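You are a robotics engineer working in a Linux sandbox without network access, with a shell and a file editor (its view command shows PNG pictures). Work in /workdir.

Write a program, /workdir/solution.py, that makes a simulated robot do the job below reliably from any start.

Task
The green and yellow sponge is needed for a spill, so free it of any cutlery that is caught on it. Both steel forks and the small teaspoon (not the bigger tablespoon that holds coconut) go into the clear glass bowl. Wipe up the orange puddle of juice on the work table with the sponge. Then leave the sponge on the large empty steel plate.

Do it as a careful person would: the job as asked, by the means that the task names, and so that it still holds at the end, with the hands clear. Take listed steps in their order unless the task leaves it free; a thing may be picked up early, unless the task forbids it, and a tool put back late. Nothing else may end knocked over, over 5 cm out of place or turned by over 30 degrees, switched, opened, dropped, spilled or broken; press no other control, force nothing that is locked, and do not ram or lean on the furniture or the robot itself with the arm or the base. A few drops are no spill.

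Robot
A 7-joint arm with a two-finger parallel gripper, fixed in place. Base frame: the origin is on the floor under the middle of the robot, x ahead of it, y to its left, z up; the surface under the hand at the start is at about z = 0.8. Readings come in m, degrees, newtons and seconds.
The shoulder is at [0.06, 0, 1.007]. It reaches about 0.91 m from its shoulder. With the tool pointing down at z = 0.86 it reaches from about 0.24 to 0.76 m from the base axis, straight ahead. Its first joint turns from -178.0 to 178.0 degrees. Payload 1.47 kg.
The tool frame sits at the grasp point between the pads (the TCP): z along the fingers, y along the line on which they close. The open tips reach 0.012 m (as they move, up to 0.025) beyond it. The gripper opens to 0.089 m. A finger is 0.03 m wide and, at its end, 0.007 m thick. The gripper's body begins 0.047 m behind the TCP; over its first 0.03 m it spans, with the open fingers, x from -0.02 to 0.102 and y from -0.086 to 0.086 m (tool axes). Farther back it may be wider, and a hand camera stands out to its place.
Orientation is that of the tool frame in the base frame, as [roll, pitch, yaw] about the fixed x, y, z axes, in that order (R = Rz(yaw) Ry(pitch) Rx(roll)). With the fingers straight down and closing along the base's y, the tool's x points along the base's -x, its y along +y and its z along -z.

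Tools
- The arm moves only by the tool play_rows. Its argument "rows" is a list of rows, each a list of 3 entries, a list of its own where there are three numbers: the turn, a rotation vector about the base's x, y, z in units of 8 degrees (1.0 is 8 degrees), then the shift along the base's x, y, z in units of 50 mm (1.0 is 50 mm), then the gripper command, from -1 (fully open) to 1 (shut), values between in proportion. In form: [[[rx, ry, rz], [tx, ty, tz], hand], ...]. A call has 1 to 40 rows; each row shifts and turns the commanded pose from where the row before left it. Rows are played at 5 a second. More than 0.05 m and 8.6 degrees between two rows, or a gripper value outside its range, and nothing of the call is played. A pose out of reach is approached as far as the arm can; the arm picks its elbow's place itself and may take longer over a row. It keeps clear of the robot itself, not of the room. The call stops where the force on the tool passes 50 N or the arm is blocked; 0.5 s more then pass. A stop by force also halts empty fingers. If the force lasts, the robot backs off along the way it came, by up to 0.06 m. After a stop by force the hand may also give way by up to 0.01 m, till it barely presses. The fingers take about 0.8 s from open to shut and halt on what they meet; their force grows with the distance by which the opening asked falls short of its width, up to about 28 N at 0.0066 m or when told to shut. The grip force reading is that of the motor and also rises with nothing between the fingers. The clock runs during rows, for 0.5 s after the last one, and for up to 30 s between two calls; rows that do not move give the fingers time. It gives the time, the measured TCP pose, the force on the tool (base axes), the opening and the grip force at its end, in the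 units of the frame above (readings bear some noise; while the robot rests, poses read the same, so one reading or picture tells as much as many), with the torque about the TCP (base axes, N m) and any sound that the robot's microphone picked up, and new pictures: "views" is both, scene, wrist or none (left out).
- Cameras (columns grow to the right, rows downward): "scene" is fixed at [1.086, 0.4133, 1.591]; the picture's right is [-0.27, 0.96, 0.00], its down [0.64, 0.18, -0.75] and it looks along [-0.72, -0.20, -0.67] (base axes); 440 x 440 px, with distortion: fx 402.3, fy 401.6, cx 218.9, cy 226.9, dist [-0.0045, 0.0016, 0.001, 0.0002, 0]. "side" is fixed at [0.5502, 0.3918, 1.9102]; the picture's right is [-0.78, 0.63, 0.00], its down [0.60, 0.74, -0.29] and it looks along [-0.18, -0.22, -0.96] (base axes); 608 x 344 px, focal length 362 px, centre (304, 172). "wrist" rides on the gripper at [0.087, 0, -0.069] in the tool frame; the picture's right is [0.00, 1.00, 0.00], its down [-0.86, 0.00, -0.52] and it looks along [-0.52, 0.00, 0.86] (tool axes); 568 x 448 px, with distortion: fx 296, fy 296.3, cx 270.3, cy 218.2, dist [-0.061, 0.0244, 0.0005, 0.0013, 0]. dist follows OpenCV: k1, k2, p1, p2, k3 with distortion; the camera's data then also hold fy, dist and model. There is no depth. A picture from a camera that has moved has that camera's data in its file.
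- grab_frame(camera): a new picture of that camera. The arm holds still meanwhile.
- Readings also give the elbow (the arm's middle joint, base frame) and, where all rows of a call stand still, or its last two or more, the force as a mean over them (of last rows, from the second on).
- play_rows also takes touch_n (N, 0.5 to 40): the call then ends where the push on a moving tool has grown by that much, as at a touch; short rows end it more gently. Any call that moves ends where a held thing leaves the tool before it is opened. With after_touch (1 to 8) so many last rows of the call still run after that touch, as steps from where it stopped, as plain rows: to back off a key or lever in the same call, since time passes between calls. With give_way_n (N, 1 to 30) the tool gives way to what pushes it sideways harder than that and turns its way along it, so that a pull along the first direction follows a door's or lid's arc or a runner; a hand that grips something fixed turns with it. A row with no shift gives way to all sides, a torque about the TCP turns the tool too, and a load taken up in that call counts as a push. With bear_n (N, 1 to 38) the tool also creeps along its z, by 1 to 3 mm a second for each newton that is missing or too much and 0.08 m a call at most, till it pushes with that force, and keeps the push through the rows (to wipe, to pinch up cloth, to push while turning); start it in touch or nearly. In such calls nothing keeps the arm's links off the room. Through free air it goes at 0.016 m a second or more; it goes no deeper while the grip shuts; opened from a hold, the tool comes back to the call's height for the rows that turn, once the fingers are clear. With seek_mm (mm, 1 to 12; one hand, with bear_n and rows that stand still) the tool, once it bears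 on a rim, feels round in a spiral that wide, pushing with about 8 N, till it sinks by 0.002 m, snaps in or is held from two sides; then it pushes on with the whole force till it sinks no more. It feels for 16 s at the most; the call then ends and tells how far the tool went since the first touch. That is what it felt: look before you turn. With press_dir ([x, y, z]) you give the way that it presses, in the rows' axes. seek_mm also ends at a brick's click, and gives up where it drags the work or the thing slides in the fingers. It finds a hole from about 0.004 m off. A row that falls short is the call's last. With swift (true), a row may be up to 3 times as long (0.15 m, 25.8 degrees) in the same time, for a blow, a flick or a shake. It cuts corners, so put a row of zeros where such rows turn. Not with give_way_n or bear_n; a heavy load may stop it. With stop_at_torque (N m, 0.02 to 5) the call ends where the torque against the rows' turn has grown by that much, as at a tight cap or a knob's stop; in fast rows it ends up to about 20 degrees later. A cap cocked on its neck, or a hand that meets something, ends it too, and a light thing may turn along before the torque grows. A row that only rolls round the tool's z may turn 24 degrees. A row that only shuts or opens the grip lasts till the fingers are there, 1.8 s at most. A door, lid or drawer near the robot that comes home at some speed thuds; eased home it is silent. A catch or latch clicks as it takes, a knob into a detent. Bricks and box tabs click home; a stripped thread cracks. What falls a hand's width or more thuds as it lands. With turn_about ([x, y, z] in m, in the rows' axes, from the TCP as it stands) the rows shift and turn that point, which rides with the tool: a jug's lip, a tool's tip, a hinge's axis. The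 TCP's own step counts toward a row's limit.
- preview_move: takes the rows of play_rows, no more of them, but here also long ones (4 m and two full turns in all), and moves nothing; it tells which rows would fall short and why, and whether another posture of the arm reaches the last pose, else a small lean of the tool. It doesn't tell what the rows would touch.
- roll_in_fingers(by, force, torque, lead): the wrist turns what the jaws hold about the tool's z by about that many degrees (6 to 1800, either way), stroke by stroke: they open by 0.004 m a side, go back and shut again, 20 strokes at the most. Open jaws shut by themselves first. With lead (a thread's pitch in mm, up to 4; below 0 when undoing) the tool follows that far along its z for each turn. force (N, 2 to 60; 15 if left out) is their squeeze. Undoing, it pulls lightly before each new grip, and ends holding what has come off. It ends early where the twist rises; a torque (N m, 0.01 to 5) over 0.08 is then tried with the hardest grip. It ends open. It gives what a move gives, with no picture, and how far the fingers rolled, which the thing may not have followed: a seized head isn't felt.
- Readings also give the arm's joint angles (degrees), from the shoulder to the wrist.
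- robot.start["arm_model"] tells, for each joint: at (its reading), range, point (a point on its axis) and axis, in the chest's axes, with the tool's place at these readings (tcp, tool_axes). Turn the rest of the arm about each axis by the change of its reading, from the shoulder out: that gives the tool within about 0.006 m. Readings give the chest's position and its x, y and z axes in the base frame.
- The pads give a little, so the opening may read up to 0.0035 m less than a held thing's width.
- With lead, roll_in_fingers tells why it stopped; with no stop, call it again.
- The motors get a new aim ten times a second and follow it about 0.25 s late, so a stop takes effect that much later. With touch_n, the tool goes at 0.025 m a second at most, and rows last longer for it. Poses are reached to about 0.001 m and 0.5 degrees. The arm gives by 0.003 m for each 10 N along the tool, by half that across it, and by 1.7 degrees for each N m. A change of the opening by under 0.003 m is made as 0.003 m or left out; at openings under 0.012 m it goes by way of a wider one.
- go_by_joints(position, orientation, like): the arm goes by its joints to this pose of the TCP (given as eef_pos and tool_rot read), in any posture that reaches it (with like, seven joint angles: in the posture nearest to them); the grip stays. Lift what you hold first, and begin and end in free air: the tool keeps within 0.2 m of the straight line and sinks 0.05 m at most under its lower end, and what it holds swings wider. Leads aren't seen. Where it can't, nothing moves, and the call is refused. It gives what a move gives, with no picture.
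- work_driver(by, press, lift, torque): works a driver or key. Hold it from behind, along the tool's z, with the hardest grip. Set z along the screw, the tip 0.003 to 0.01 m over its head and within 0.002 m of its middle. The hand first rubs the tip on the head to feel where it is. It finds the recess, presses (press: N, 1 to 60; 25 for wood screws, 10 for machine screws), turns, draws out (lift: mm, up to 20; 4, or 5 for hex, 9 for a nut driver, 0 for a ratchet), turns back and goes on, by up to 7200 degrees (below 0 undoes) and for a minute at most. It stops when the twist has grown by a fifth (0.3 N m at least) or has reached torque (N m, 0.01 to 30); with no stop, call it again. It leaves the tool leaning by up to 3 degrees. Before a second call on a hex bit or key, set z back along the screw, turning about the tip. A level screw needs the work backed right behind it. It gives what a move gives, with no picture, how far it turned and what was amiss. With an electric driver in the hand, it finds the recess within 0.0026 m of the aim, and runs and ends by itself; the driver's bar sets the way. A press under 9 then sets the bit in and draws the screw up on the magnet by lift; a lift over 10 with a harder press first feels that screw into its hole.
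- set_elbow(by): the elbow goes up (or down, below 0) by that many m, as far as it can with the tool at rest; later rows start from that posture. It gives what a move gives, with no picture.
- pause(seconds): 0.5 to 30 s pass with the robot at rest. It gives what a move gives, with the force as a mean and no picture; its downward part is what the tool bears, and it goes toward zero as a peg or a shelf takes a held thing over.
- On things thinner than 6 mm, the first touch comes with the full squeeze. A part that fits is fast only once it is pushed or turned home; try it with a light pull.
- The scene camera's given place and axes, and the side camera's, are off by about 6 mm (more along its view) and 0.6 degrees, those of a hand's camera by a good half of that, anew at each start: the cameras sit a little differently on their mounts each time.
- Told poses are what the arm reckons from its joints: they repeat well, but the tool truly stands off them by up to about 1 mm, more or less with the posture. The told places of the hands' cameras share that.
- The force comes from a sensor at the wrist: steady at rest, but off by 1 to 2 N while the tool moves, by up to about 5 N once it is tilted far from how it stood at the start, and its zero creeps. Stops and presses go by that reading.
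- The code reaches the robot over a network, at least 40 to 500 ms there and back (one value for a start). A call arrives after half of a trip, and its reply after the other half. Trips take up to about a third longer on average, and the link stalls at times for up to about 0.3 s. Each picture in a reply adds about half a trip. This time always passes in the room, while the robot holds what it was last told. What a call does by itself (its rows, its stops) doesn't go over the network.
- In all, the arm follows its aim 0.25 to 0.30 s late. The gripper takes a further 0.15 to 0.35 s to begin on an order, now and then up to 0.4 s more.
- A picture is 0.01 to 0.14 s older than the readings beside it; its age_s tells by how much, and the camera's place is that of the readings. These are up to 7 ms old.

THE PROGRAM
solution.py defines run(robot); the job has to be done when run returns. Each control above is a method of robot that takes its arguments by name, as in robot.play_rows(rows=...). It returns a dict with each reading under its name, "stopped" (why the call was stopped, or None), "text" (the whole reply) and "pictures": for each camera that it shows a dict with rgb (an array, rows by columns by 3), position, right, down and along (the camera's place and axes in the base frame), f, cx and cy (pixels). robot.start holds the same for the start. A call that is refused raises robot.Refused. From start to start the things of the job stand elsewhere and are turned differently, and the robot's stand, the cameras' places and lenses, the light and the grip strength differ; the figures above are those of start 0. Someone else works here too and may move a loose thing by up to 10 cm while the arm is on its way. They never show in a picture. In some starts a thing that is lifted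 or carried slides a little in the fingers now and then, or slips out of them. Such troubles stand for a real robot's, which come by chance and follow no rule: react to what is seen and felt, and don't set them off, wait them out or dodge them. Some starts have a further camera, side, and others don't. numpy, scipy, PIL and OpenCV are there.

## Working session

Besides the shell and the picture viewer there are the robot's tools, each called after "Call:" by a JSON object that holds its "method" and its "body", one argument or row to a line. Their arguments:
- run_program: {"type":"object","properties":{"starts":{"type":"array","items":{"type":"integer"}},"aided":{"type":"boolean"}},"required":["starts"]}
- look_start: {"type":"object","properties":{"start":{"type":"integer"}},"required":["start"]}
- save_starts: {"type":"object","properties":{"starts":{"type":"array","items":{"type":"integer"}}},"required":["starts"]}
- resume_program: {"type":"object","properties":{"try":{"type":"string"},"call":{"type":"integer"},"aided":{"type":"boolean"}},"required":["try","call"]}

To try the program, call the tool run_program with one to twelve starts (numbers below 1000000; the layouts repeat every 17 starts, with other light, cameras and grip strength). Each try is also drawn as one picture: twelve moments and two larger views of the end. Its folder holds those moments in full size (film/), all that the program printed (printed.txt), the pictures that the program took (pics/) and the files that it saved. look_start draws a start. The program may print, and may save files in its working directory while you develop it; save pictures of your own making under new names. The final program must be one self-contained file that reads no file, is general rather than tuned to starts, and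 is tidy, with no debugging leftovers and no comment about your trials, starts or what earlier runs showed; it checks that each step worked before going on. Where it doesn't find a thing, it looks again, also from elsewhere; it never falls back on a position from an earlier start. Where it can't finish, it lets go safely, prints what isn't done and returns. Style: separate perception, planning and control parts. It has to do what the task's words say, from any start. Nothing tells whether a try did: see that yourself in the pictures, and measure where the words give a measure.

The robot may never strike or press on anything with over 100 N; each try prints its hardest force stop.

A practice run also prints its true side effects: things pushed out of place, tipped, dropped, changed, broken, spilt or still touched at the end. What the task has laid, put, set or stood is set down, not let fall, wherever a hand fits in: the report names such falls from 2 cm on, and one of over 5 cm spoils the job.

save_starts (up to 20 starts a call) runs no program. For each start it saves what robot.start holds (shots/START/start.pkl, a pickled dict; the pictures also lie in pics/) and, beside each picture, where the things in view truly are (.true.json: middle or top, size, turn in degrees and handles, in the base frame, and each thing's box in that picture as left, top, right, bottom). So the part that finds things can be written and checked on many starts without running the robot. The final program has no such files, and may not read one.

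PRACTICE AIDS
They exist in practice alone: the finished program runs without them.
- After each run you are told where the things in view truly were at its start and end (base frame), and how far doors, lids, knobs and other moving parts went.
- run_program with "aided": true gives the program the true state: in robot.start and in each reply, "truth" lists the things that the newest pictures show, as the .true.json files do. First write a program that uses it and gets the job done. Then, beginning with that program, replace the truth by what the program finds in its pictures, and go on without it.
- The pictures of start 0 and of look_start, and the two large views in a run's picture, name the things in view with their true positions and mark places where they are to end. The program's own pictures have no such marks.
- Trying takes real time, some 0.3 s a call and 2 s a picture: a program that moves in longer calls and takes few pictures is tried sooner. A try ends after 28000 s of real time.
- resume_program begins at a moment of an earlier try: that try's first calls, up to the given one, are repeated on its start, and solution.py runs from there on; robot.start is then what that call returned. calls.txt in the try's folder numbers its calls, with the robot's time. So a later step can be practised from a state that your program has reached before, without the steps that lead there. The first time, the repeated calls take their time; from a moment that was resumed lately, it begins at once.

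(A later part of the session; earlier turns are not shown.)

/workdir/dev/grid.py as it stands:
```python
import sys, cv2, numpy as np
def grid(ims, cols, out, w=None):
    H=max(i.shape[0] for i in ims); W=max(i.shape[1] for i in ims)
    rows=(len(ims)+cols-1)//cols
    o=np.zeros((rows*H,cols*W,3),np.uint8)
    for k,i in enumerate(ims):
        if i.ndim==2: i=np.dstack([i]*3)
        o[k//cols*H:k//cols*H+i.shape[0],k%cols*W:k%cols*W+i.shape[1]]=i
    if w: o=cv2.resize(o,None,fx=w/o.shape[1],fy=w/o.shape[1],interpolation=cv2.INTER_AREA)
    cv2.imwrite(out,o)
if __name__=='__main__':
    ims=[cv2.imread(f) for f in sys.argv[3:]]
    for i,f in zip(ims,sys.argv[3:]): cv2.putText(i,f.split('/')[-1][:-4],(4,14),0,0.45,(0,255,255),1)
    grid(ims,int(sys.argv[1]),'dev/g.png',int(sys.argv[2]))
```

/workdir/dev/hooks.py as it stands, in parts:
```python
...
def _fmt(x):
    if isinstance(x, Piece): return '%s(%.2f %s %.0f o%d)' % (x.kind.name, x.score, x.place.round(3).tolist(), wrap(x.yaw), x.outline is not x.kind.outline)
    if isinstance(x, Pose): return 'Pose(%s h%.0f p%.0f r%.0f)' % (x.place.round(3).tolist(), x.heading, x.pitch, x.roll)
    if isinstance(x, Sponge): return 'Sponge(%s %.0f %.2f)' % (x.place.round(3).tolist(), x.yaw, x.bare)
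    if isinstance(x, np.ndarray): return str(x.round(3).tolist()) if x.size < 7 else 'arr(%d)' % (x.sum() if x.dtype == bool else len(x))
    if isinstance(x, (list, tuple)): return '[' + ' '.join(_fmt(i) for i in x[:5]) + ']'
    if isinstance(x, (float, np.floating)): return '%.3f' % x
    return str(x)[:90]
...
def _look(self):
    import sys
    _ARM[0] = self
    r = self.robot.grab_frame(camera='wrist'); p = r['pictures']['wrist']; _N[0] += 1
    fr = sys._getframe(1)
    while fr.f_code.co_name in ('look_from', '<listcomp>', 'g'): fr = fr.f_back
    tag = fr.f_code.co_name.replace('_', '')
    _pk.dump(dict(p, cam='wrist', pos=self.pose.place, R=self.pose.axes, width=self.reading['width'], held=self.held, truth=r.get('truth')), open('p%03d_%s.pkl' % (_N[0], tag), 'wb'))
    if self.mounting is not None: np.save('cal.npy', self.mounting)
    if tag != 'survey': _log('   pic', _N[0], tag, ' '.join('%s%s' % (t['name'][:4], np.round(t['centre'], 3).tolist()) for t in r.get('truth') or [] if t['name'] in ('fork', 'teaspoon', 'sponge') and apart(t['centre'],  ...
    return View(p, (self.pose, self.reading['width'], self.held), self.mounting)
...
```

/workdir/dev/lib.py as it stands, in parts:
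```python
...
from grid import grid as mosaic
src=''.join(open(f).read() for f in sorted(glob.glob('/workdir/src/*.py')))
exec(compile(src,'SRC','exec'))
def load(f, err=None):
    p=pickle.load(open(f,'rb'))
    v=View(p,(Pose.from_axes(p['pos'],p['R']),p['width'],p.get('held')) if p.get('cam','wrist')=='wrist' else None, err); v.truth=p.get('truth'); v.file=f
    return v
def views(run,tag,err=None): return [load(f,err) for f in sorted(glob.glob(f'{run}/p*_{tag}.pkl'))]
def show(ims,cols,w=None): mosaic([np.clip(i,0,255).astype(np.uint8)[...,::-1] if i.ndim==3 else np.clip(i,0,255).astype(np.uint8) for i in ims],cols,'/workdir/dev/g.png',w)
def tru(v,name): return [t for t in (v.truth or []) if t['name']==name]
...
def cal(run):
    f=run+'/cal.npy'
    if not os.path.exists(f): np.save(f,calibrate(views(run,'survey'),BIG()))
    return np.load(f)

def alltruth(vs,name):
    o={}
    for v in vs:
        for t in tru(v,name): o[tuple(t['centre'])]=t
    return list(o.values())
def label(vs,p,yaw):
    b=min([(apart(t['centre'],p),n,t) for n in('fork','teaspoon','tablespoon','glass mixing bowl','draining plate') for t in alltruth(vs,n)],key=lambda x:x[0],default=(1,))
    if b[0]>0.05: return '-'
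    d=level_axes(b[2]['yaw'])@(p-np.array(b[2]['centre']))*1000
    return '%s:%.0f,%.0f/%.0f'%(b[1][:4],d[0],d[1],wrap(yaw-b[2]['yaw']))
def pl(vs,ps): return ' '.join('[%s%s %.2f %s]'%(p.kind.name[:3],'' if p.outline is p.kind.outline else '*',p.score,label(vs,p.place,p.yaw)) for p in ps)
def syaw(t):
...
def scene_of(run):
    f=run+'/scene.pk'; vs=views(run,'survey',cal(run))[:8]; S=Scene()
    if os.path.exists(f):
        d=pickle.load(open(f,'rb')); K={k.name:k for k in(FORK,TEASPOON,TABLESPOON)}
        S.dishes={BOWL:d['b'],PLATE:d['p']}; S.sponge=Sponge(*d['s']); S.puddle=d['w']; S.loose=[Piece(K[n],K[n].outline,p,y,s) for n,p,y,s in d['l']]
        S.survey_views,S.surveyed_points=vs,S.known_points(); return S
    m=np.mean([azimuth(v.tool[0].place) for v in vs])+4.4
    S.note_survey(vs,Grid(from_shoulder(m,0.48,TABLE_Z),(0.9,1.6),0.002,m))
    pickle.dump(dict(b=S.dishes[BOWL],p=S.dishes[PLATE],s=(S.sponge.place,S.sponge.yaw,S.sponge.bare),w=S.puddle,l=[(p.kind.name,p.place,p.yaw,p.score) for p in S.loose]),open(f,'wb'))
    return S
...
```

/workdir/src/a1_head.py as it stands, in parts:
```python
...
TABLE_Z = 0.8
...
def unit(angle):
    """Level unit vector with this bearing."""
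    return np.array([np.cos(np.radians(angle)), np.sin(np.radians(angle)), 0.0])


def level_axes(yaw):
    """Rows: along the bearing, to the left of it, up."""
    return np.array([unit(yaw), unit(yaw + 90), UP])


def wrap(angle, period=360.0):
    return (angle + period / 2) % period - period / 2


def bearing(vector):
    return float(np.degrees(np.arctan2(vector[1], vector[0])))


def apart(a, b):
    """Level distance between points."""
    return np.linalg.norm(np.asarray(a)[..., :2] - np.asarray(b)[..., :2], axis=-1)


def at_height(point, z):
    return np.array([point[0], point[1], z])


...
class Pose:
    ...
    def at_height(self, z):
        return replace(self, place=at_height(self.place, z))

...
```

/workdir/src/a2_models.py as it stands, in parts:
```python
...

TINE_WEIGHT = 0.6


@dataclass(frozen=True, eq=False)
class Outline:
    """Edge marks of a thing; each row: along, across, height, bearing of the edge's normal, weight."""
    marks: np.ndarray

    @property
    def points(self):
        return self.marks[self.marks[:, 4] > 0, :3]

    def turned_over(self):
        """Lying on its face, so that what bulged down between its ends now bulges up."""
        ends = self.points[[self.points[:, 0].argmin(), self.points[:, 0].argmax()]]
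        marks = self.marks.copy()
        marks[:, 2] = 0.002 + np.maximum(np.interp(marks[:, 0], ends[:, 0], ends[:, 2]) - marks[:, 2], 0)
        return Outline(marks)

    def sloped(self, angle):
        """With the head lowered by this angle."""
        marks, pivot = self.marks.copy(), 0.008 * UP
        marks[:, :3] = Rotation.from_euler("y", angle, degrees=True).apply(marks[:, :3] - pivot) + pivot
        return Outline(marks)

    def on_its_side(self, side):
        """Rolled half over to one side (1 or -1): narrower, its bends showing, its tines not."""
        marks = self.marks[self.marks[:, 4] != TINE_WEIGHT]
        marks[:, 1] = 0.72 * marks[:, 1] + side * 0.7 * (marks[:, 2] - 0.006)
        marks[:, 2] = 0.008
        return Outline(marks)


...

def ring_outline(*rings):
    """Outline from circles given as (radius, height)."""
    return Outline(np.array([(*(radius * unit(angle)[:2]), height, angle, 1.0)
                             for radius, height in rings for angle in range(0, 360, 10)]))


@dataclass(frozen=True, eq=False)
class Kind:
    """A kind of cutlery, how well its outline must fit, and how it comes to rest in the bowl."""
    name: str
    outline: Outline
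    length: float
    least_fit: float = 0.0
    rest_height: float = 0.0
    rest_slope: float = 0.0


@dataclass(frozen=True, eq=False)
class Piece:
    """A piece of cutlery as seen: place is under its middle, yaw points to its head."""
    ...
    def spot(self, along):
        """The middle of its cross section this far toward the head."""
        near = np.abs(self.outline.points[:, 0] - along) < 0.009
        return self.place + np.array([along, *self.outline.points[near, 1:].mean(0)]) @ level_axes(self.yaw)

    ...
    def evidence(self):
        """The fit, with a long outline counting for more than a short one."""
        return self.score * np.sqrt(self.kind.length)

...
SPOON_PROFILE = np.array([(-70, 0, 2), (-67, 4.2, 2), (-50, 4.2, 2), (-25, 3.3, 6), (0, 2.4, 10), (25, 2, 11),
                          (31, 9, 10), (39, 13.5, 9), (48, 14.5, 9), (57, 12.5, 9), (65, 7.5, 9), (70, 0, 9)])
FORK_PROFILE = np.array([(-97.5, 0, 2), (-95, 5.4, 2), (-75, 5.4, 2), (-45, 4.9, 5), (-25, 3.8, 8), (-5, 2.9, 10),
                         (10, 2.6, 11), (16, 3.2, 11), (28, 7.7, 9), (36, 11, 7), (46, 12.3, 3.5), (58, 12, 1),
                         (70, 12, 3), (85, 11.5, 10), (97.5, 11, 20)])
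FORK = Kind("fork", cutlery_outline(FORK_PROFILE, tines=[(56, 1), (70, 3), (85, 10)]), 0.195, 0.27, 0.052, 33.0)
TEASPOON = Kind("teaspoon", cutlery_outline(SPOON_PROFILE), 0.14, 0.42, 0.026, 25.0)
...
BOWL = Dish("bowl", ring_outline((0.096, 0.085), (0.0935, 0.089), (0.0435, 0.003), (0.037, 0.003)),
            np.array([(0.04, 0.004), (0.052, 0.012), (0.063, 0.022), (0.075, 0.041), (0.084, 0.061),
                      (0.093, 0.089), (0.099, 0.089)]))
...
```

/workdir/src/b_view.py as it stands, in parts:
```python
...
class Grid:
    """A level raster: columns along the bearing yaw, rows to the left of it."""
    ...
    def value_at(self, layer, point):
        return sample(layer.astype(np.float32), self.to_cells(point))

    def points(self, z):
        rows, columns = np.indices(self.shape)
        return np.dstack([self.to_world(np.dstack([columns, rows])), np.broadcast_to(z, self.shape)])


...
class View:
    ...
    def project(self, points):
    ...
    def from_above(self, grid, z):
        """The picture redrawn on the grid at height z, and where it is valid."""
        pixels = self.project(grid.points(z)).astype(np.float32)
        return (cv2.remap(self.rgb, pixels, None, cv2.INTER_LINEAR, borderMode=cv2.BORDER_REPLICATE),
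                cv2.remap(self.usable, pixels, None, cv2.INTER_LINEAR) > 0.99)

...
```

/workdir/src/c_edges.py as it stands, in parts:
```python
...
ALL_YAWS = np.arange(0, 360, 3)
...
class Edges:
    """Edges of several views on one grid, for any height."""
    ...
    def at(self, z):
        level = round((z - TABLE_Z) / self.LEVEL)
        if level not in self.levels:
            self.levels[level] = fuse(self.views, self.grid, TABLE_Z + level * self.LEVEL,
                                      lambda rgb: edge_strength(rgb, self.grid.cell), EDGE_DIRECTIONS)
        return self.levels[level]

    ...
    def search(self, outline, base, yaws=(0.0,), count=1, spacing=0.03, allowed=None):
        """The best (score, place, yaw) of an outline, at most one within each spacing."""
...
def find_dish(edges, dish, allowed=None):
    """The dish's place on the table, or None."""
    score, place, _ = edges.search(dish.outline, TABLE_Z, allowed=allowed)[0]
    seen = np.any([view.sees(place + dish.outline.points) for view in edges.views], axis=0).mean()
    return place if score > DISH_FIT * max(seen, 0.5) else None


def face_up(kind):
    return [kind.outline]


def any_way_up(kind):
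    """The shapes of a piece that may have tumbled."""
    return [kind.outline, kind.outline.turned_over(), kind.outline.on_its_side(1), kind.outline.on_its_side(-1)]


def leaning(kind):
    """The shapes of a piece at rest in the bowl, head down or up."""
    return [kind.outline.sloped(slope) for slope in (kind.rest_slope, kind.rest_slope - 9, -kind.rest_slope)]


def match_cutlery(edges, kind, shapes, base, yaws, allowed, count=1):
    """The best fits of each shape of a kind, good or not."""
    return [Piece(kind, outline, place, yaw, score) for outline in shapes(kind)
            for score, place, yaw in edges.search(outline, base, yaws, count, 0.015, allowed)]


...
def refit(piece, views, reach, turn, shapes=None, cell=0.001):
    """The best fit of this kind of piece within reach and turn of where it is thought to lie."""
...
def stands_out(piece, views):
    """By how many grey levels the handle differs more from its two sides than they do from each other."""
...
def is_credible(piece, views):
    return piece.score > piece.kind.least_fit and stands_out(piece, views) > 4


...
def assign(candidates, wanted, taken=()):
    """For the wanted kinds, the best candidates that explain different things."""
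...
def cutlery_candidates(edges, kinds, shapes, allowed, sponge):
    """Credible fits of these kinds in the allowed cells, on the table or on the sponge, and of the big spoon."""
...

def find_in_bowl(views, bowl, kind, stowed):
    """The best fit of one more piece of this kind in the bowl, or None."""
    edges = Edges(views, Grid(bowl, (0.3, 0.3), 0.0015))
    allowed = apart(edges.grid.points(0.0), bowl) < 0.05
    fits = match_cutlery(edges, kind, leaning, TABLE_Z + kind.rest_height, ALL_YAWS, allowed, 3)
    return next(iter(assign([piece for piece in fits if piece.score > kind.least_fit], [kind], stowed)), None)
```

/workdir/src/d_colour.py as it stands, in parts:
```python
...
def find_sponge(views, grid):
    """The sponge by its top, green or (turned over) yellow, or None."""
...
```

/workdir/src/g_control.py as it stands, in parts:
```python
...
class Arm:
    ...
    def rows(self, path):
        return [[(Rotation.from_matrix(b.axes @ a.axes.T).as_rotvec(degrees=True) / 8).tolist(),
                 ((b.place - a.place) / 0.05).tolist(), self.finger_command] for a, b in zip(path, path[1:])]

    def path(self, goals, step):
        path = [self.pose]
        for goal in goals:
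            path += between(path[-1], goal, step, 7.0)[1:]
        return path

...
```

View /workdir/dev/g.png

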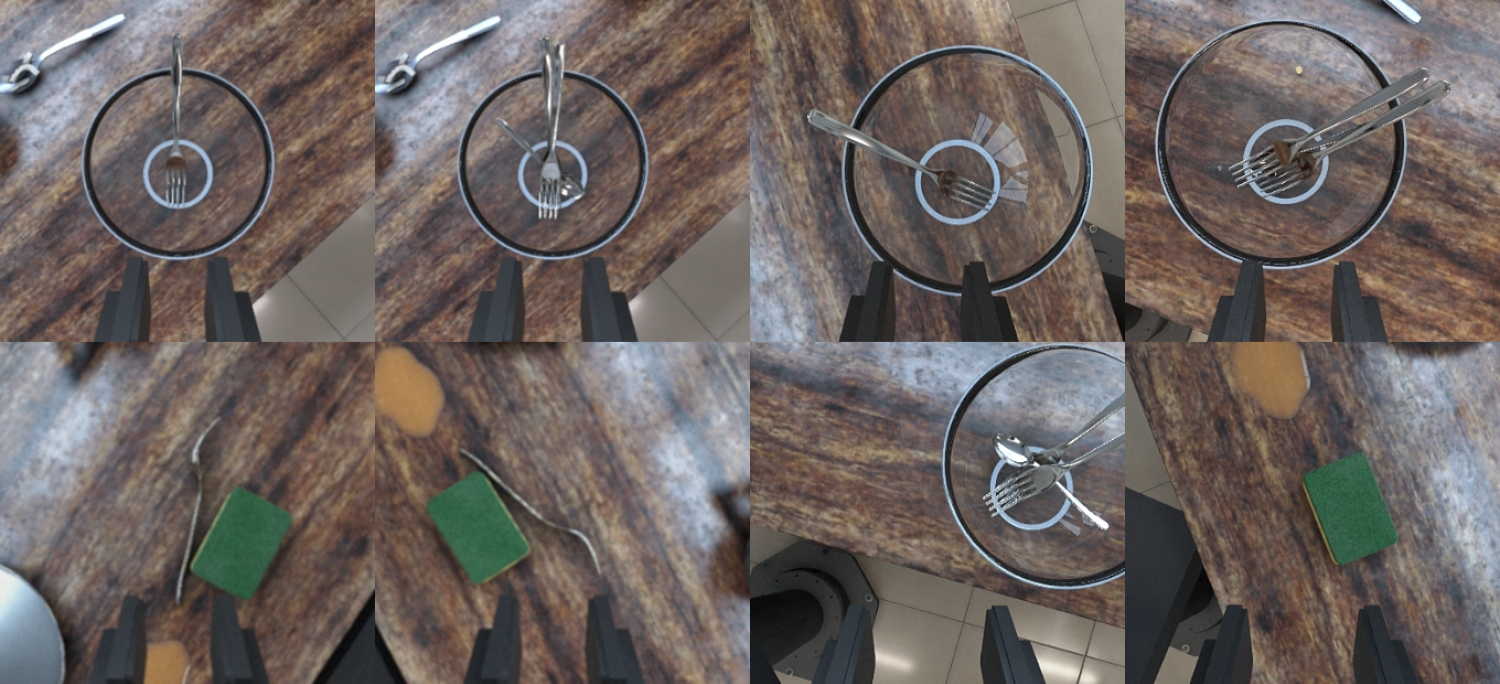

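```bash
cd /workdir && python3 - <<'EOF'
exec(open('dev/lib.py').read())
R='runs/009_start9'; e=cal(R)
ims=[]
for n in (43,44):
    v=load(glob.glob(f'{R}/p{n:03d}_*.pkl')[0],e); t=[t for t in tru(v,'fork') if t['centre'][0]<0.45 and t['centre'][1]>-0.1][0]
    if n==43: print(t)
    g=Grid(t['centre'],(0.23,0.06),0.00016,t['yaw'])
    im=v.from_above(g,0.806 )[0].copy()
    for s in range(-100,101,10): c=int(g.shape[1]/2+s/0.16); cv2.line(im,(c,0),(c,14 if s%50 else 30),(255,255,0),1)
    for s in range(-20,21,5): r=int(g.shape[0]/2+s/0.16); cv2.line(im,(0,r),(20 if s else 40,r),(255,255,0),1); cv2.line(im,(g.shape[1]-20,r),(g.shape[1],r),(255,255,0),1)
    for sg in (1,-1):
        for s,w,h in FORK_PROFILE: cv2.circle(im,(int(g.shape[1]/2+s/0.16),int(g.shape[0]/2+sg*(h-11)/0.16)),3,(255,0,0) if sg>0 else (0,160,255),-1)
    ims.append(im)
show(ims,1)
R='runs/009_start5'; v=load(glob.glob(f'{R}/p014_*.pkl')[0],cal(R))
E=Edges([v],Grid((0.673,0.034),(0.3,0.3),0.0015)); al=apart(E.grid.points(0.),(0.673,0.034))<0.05
for sl in (25,33,40):
  print(sl,[ '%.2f'%E.search(FORK.outline.sloped(sl),0.8+z,np.arange(170,190,1.5),allowed=al)[0][0] for z in (0.036,0.044,0.052,0.06,0.068)])
EOF
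```

```text
{'name': 'fork', 'centre': [0.413, 0.024, 0.809], 'size': [0.195, 0.025, 0.022], 'yaw': -64.0, 'tilt': 99, 'foot_top_z': [0.79, 0.828], 'handles': [[0.404, 0.05, 0.808]]}
25 ['0.24', '0.32', '0.33', '0.29', '0.21']
33 ['0.25', '0.28', '0.30', '0.31', '0.24']
40 ['0.25', '0.28', '0.28', '0.31', '0.26']
```

View /workdir/dev/g.png

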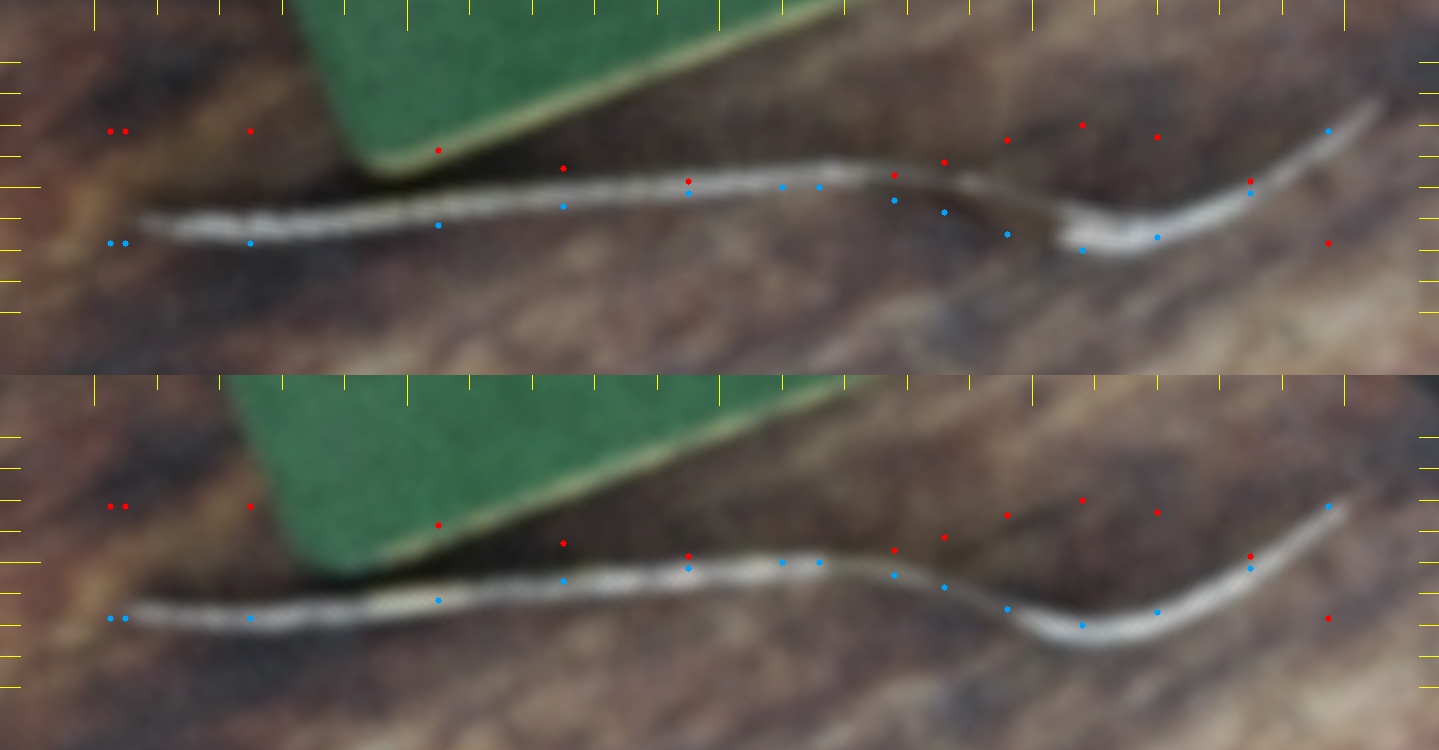

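```bash
cd /workdir && python3 - <<'EOF'
exec(open('dev/lib.py').read())
ims=[]
for R,n,c,y in (('runs/009_start5',14,(0.673,0.034),180),('runs/009_start2',13,(0.565,-0.033),None)):
  v=load(glob.glob(f'{R}/p{n:03d}_*.pkl')[0],cal(R))
  E=Edges([v],Grid(c,(0.3,0.3),0.0015)); al=apart(E.grid.points(0.),c)<0.05
  o=FORK.outline.sloped(30)
  s,p,yaw=E.search(o,0.852,np.arange(0,360,1.5),allowed=al)[0]; print(s,p,yaw)
  P=Piece(FORK,o,p,yaw,s)
  k=5; im=cv2.resize(v.rgb,None,fx=k,fy=k,interpolation=cv2.INTER_CUBIC)
  for m in o.marks:
    w=p+m[:3]@level_axes(yaw); L=E.at(w[2])[round((m[3]+yaw)*12/180)%12]; val=float(E.grid.value_at(L,w))
    q=(v.project(w)+0.5)*k; cv2.circle(im,tuple(q.astype(int)),3,(0,255,0) if val>0.4 else (255,255,0) if val>0 else (255,0,0),-1)
  q=((v.project(p)+0.5)*k).astype(int); ims.append(im[max(q[1]-450,0):q[1]+450,q[0]-450:q[0]+450][:800])
show([cv2.resize(i,(750,670)) for i in ims],2)
EOF
```

```text
0.3625488579273224 [0.712 0.037 0.852] 181.5
0.3697283864021301 [ 0.61   -0.0225  0.852 ] 184.5
```

View /workdir/dev/g.png

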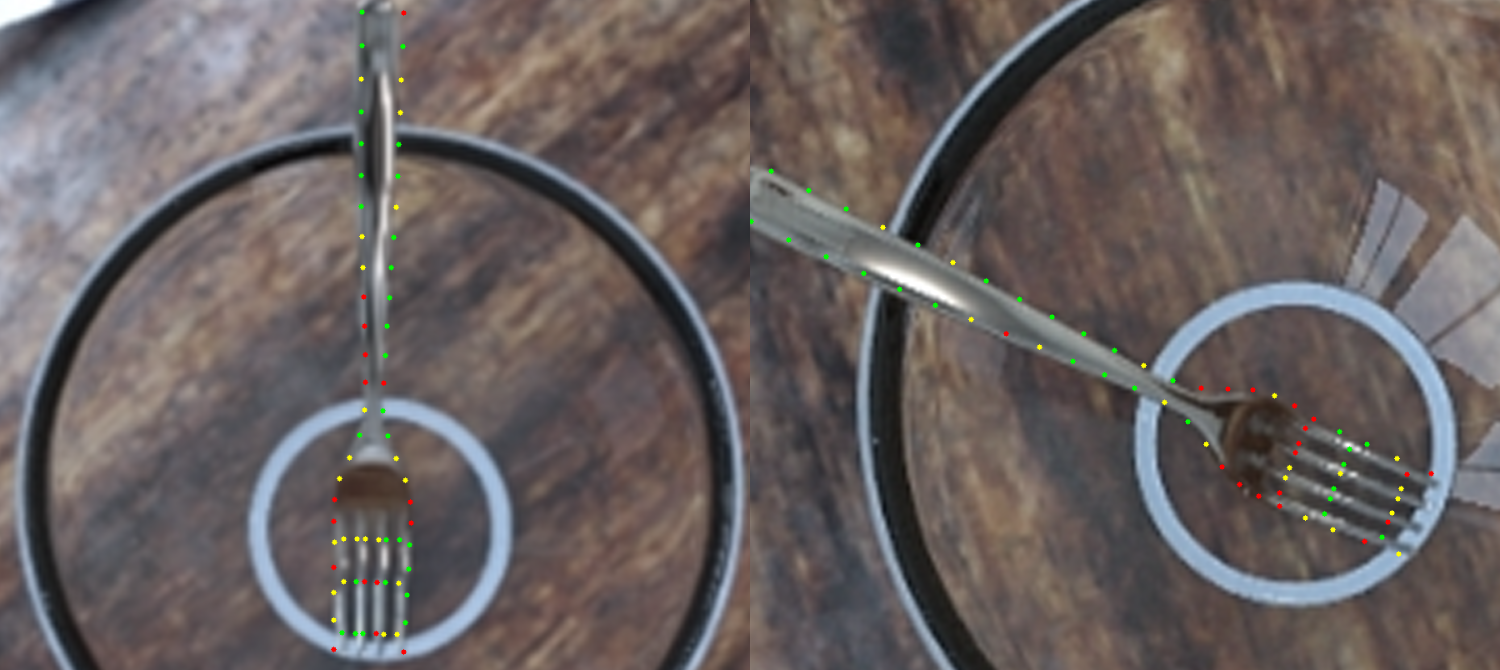

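```bash
cd /workdir && python3 - <<'EOF'
def sub(f,a,b):
    s=open(f).read(); assert s.count(a)==1,(f,a,s.count(a)); open(f,'w').write(s.replace(a,b))
def cut(f,a,b,new):
    s=open(f).read(); i=s.index(a); j=s.index(b,i); open(f,'w').write(s[:i]+new+s[j:])
f='src/a2_models.py'
cut(f,'TINE_WEIGHT = 0.6','@dataclass','')
cut(f,'    def turned_over','    def sloped','')
cut(f,'\n    def on_its_side','def ring_outline','''

def cutlery_outline(profile, tines, roll):
    """Outline of a piece at rest, rolled about its length; profile rows: along, half width, height in mm."""
    turn = Rotation.from_euler("x", roll, degrees=True)
    cos, sin, _ = unit(roll)
    rims = [turn.apply(profile * (1, side, 1) - (0, 0, 6)) + (0, 1.7 * side * np.sign(cos) * abs(sin), 0)
            for side in (-1, 1)]
    marks = [(*(rims[0][0] + rims[1][0]) / 2, 0.0, 2.0)]
    for rim in rims:
        run = np.concatenate([[0], np.cumsum(np.linalg.norm(np.diff(rim[:, :2], axis=0), axis=1))])
        for distance in np.arange(8, run[-1] - 2, 8):
            before, mark, after = np.transpose([np.interp(distance + np.array([-2, 0, 2]), run, x) for x in rim.T])
            marks.append((*mark, 90 + bearing(after - before), 1.0))
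        marks += [(rim[0, 0] - beyond, *rim[1, 1:], 90.0, -1.0) for beyond in (9, 16)]
    if abs(cos) > 0.9:
        marks += [(*turn.apply((along, across, height - 6)), 90.0, 0.6)
                  for along, height in tines for across in (-8.9, -4.7, -2.1, 2.1, 4.7, 8.9)]
    marks, body = np.array(marks), np.vstack(rims)
    lowest, tilt = max(((body[:, 2] + tilt * body[:, 0]).min(), tilt) for tilt in np.linspace(-0.2, 0.2, 81))
    marks[:, 2] += tilt * marks[:, 0] - lowest + 1.5
    return Outline(marks / (1000, 1000, 1000, 1, 1))


''')
cut(f,'@dataclass(frozen=True, eq=False)\nclass Kind','@dataclass(frozen=True, eq=False)\nclass Piece','''class Kind:
    """A kind of cutlery: its outlines, how well they must fit, and how it comes to rest in the bowl."""

    def __init__(self, name, profile, least_fit, tines=(), rest_height=0.0, rest_slope=0.0):
        self.name, self.least_fit = name, least_fit
        self.rest_height, self.rest_slope = rest_height, rest_slope
        self.length = np.ptp(profile[:, 0]) / 1000
        self.face_up, *self.tumbled = (cutlery_outline(profile, tines, roll) for roll in (0, 180, 97, -97, 50, -50))


''')
cut(f,'FORK = Kind','\n\n@dataclass','''FORK = Kind("fork", FORK_PROFILE, 0.27, [(56, 1), (70, 3), (85, 10)], rest_height=0.052, rest_slope=33.0)
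TEASPOON = Kind("teaspoon", SPOON_PROFILE, 0.42, rest_height=0.026, rest_slope=25.0)
TABLESPOON = Kind("tablespoon", SPOON_PROFILE * 1.36, 0.33)
''')
f='src/c_edges.py'
sub(f,'    return [kind.outline]\n','    return [kind.face_up]\n')
sub(f,'[kind.outline, kind.outline.turned_over(), kind.outline.on_its_side(1), kind.outline.on_its_side(-1)]','[kind.face_up, *kind.tumbled]')
sub(f,'[kind.outline.sloped(slope) for slope in (kind.rest_slope, kind.rest_slope - 9, -kind.rest_slope)]','[kind.face_up.sloped(slope) for slope in (kind.rest_slope - 3, kind.rest_slope - 12, -kind.rest_slope)]')
s=open('dev/lib.py').read().replace("'' if p.outline is p.kind.outline else '*'","oid(p)").replace('K[n].outline','K[n].face_up')
s+='''
def oid(p): return next((' r%d'%r for r,o in zip((0,180,97,-97,50,-50),any_way_up(p.kind)) if o is p.outline),' s')
'''
open('dev/lib.py','w').write(s)
sub('dev/hooks.py',"x.outline is not x.kind.outline)","next((r for r, o in zip((0, 180, 97, -97, 50, -50), any_way_up(x.kind)) if o is x.outline), -1))")
EOF
cat > dev/t16.py <<'EOF'
exec(open('dev/lib.py').read())
from multiprocessing import Pool
cv2.setNumThreads(1)
def score_at(p,vs):
    return refit(p,vs,0.002,0.5,cell=0.0015).score
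def one(a):
    run,k=a; e=cal(run); la=views(run,'lookaround',e); vs=la[2*k:2*k+2]; sv=views(run,'survey',e)[:8]
    place=np.mean([v.place+0.06*unit(v.tool[0].heading) for v in vs],0)
    grid=Grid(place,(0.58,0.58),0.0015); table=grid.points(TABLE_Z); allowed=apart(table,place)<0.18
    E=Edges(vs,grid); b=find_dish(E,BOWL); sp=find_sponge(vs,grid)
    tb=alltruth(sv,'glass mixing bowl')[0]['centre']; allowed&=apart(table,tb)>0.07
    cs=cutlery_candidates(E,[FORK,TEASPOON],any_way_up,allowed,sp)
    out=[]
    for p in assign(cs,[FORK,TEASPOON,TABLESPOON]*4):
        if p.kind is TABLESPOON: continue
        out.append((label(vs,p.place,p.yaw),run[-6:],vs[0].file[-18:-15],p.kind.name[:4],oid(p),p.place[2],p.score,min(score_at(p,[v]) for v in vs),score_at(p,sv),stands_out(p,vs)))
    for n in ('fork','teaspoon'):
        for t in alltruth(vs,n):
            if apart(t['centre'],place)<0.17 and apart(t['centre'],tb)>0.07 and not any(apart(t['centre'],p.place)<0.02 and p.kind.name==n for p in assign(cs,[FORK,TEASPOON,TABLESPOON]*4)): out.append(('MISSED',run[-6:],vs[0].file[-18:-15],n,str(t.get('tilt')),t['centre'][2],0,0,0,0))
    return out
jobs=[(r,k) for r in sys.argv[1:] for k in range(len(glob.glob(r+'/p*_lookaround.pkl'))//2)]
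with Pool(os.cpu_count()) as P: rows=sum(P.map(one,jobs),[])
rows.sort(key=lambda r:(r[0]=='-',r[3],r[6]))
for r in rows: print('%-16s %s %s %s%-6s z%.3f s%.2f min%.2f old%.2f so%.0f'%r)
EOF
nproc; python3 - <<'EOF'
exec(open('/workdir/dev/lib.py').read())
for o in any_way_up(FORK): print(len(o.marks),o.points[:,2].min().round(4),o.points[:,2].max().round(4),Piece(FORK,o,np.zeros(3),0,0).spot(0).round(4))
EOF
time python3 dev/t16.py runs/009_start9 runs/009_start2 runs/009_start6 runs/009_start5 2>&1 | tail -80
```

```text
2
71 0.0015 0.0142 [-0.     -0.      0.0105]
71 0.002 0.0168 [-0.     -0.      0.0024]
54 0.0016 0.0269 [-0.     -0.0044  0.0107]
54 0.0016 0.0269 [0.     0.0044 0.0107]
54 0.0018 0.0314 [-0.     -0.0033  0.0147]
54 0.0018 0.0314 [0.     0.0033 0.0147]
MISSED           start9 017 fork0      z0.811 s0.00 min0.00 old0.00 so0
MISSED           start9 022 fork0      z0.811 s0.00 min0.00 old0.00 so0
MISSED           start6 022 fork0      z0.811 s0.00 min0.00 old0.00 so0
fork:-35,19/17   start6 053 fork r97   z0.800 s0.31 min0.32 old-0.12 so9
fork:-36,4/-34   start6 053 fork r-97  z0.800 s0.31 min0.28 old0.01 so7
fork:1,1/-2      start9 038 fork r0    z0.800 s0.45 min0.52 old-0.37 so36
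fork:-1,3/2      start9 043 fork r97   z0.800 s0.61 min0.60 old-0.17 so19
fork:1,-0/-1     start9 012 fork r0    z0.828 s0.62 min0.63 old-0.05 so149
fork:-1,1/1      start6 036 fork r0    z0.800 s0.63 min0.75 old-0.44 so35
fork:-1,1/1      start6 045 fork r0    z0.800 s0.67 min0.81 old-0.44 so68
fork:-2,0/0      start2 026 fork r0    z0.800 s0.70 min0.63 old-0.53 so38
fork:-1,1/-0     start6 032 fork r180  z0.800 s0.77 min0.74 old0.43 so99
fork:-2,1/0      start6 041 fork r0    z0.800 s0.84 min0.83 old-0.43 so91
fork:-1,-1/-2    start6 012 fork r-50  z0.828 s0.85 min0.85 old0.22 so116
fork:-1,-3/-1    start6 017 fork r-50  z0.828 s0.85 min0.83 old-0.11 so112
fork:-2,-2/-178  start6 032 teas r97   z0.828 s0.52 min0.00 old-0.66 so25
fork:-15,-6/-8   start9 017 teas r-97  z0.828 s0.52 min0.42 old-0.13 so25
fork:-22,-10/176 start6 041 teas r180  z0.828 s0.56 min0.14 old0.01 so65
fork:-23,-2/-8   start9 022 teas r-50  z0.800 s0.58 min0.54 old0.02 so6
fork:19,-7/176   start9 012 teas r97   z0.800 s0.60 min0.20 old0.16 so11
fork:-13,2/165   start6 032 teas r-97  z0.828 s0.61 min0.07 old-0.38 so38
fork:-17,-3/10   start9 017 teas r97   z0.828 s0.61 min0.55 old-0.06 so7
tabl:19,1/-9     start6 032 teas r97   z0.800 s0.63 min0.33 old0.51 so42
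tabl:15,1/-9     start6 041 teas r97   z0.800 s0.63 min0.33 old0.47 so52
teas:1,-0/-1     start9 017 teas r0    z0.828 s0.64 min0.79 old0.27 so63
fork:-43,-2/-173 start9 022 teas r97   z0.800 s0.73 min0.72 old-0.10 so24
teas:1,1/-1      start9 022 teas r180  z0.828 s0.79 min0.84 old0.24 so73
fork:-40,-1/-174 start6 022 teas r97   z0.800 s0.81 min0.93 old-0.62 so29
teas:1,0/0       start9 012 teas r180  z0.828 s0.88 min0.91 old0.67 so142
teas:-1,2/2      start6 022 teas r180  z0.828 s0.89 min0.77 old0.67 so164
teas:-0,2/2      start6 012 teas r180  z0.828 s0.90 min0.85 old0.68 so176
teas:-1,1/2      start6 017 teas r180  z0.828 s0.91 min0.83 old0.66 so175
-                start2 045 fork r-97  z0.800 s0.28 min-0.22 old-0.61 so20
-                start6 053 fork r-97  z0.800 s0.28 min-0.08 old-0.26 so61
-                start5 015 fork r-50  z0.800 s0.30 min0.15 old-0.35 so46
-                start2 013 fork r97   z0.800 s0.31 min-0.00 old-0.34 so27
-                start6 053 fork r-97  z0.800 s0.34 min0.32 old-0.22 so6
-                start6 062 fork r-97  z0.800 s0.37 min-0.08 old-0.60 so29
-                start2 013 teas r-50  z0.800 s0.43 min0.24 old-0.70 so47
-                start5 015 teas r-97  z0.800 s0.43 min0.03 old-0.38 so75
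-                start2 042 teas r50   z0.800 s0.45 min-0.11 old-0.62 so22
-                start2 042 teas r-97  z0.800 s0.46 min0.50 old-0.51 so50
-                start2 042 teas r97   z0.800 s0.46 min0.30 old-0.64 so40
-                start6 059 teas r50   z0.800 s0.47 min0.27 old-0.29 so35
-                start6 053 teas r97   z0.800 s0.48 min0.26 old-0.30 so64
-                start2 045 teas r-97  z0.800 s0.48 min0.44 old-0.26 so18
-                start6 059 teas r97   z0.800 s0.49 min0.34 old-0.26 so40
-                start2 042 teas r-50  z0.800 s0.50 min0.32 old-0.47 so65
-                start5 032 teas r-97  z0.800 s0.50 min0.34 old-0.22 so50
-                start5 015 teas r-97  z0.800 s0.52 min0.46 old-0.09 so36
-                start2 045 teas r-97  z0.828 s0.52 min0.14 old-0.19 so9
-                start2 013 teas r97   z0.800 s0.53 min0.10 old-0.38 so67
-                start2 053 teas r97   z0.828 s0.53 min0.58 old-0.31 so4
-                start2 053 teas r97   z0.800 s0.54 min0.07 old-0.14 so46
-                start2 049 teas r97   z0.800 s0.61 min0.28 old0.12 so31
real	3m35.704s
user	6m41.610s
sys	0m3.855s
```

```bash
cd /workdir && cat > dev/ed.py <<'EOF'
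def sub(f,a,b):
    f='/workdir/src/'+f+'.py' if '/' not in f else f
    s=open(f).read(); assert s.count(a)==1,(f,a,s.count(a)); open(f,'w').write(s.replace(a,b))
def cut(f,a,b,new):
    f='/workdir/src/'+f+'.py' if '/' not in f else f
    s=open(f).read(); assert s.count(a)==1,(f,a,s.count(a)); i=s.index(a); j=s.index(b,i+1); open(f,'w').write(s[:i]+new+s[j:])
EOF
python3 - <<'EOF'
exec(open('/workdir/dev/ed.py').read())
f='a2_models'
sub(f,'''normal, weight."""
    marks: np.ndarray
''','''normal, weight."""
    marks: np.ndarray
    doubt: float = 0.0      # how much better than usual it must fit to be believed
''')
sub(f,"    return Outline(marks / (1000, 1000, 1000, 1, 1))","    return Outline(marks / (1000, 1000, 1000, 1, 1), doubt=0.13 if roll else 0.0)")
sub(f,"least_fit, tines=(), rest_height","least_fit, tines=(), rolls=(180,), rest_height")
sub(f,"for roll in (0, 180, 97, -97, 50, -50))","for roll in (0, *rolls))")
sub(f,'''FORK = Kind("fork", FORK_PROFILE, 0.27, [(56, 1), (70, 3), (85, 10)], rest_height=0.052, rest_slope=33.0)''',
'''FORK = Kind("fork", FORK_PROFILE, 0.27, tines=[(56, 1), (70, 3), (85, 10)], rolls=(180, 97, -97, 50, -50),
            rest_height=0.052, rest_slope=33.0)''')
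sub(f,"        return self.score * np.sqrt(self.kind.length)","        return (self.score - self.outline.doubt) * np.sqrt(self.kind.length)")
f='c_edges'
sub(f,"    return piece.score > piece.kind.least_fit and stands_out","    return piece.score > piece.kind.least_fit + piece.outline.doubt and stands_out")
cut(f,'def find_in_bowl','    return next(iter','''def find_in_bowl(views, bowl, kind, stowed):
    """The best fit of one more piece of this kind in the bowl, or None."""
    edges = Edges(views, Grid(bowl, (0.3, 0.3), 0.0015))
    allowed = apart(edges.grid.points(0.0), bowl) < 0.055
    hints = match_cutlery(edges, kind, leaning, TABLE_Z + kind.rest_height, ALL_YAWS, allowed, 4)
    fits = [refit(hint, views, 0.004, 3, leaning) for hint in assign(hints, [kind] * 4, stowed)]
''')
EOF
cat > dev/t17.py <<'EOF'
exec(open('dev/lib.py').read())
from multiprocessing import Pool
cv2.setNumThreads(1)
def one(f):
    run=os.path.dirname(f); e=cal(run); v=load(f,e); sv=views(run,'survey',e)[:8]
    b=at_height(alltruth(sv,'glass mixing bowl')[0]['centre'],0.8); s=run[-6:]+' '+f[len(run)+2:len(run)+5]
    for kind in (FORK,TEASPOON):
        lf=kind.least_fit; kind.least_fit=-1; st=[]
        for _ in range(3 if kind is FORK else 2):
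            p=find_in_bowl([v],b,kind,st+(forks if kind is TEASPOON else []))
            if p: st.append(p)
        kind.least_fit=lf; forks=[p for p in st if p.score>0.27][:2]
        s+=' | '+' '.join('%.2f@%.0f'%(p.score,wrap(p.yaw)) for p in st)
    return s
fs=[f for r in sys.argv[1:] for f in sorted(glob.glob(r+'/p*_checkbowl.pkl'))]
with Pool(2) as P: print('\n'.join(P.map(one,fs)))
EOF
time python3 dev/t17.py runs/008_* runs/009_*
```

```text
start1 014 | 0.41@-179 0.11@148 0.09@130 | 0.35@-36 0.32@-144
start1 022 | 0.45@63 0.26@-179 0.07@-50 | 0.32@81 0.29@8
start1 028 | 0.57@119 0.22@82 0.14@-179 | 0.56@64 0.42@-31
start8 014 | 0.42@126 0.10@84 0.09@96 | 0.36@84 0.31@84
start8 020 | 0.31@126 0.22@-30 0.10@84 | 0.95@-31 0.39@-8
start8 026 | 0.28@126 0.23@-45 0.14@-30 | 0.77@-32 0.39@-6
start2 022 | 0.31@-171 0.23@122 0.14@146 | 0.70@110 0.36@148
start2 033 | 0.42@176 0.18@-170 0.07@108 | 0.59@114 0.40@33
start5 014 | 0.35@-178 0.02@175 0.02@135 | 0.42@40 0.29@112
start5 024 | 0.18@-174 0.17@-134 0.03@174 | 0.59@-128 0.45@42
start5 030 | 0.62@179 0.15@-136 0.15@-164 | 0.47@42 0.41@-159
start6 029 | 0.37@177 0.02@148 0.07@-48 | 0.31@24
start6 052 | 0.48@-178 0.11@3 0.06@-140 | 0.30@-34 0.24@-132
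start9 029 | 0.28@118 0.12@83 0.08@-86 | 0.37@152 0.32@-102
start9 035 | 0.66@60 0.22@120 0.10@90 | 0.48@126 0.44@-84
real	4m28.471s
user	8m14.684s
sys	0m7.345s
```

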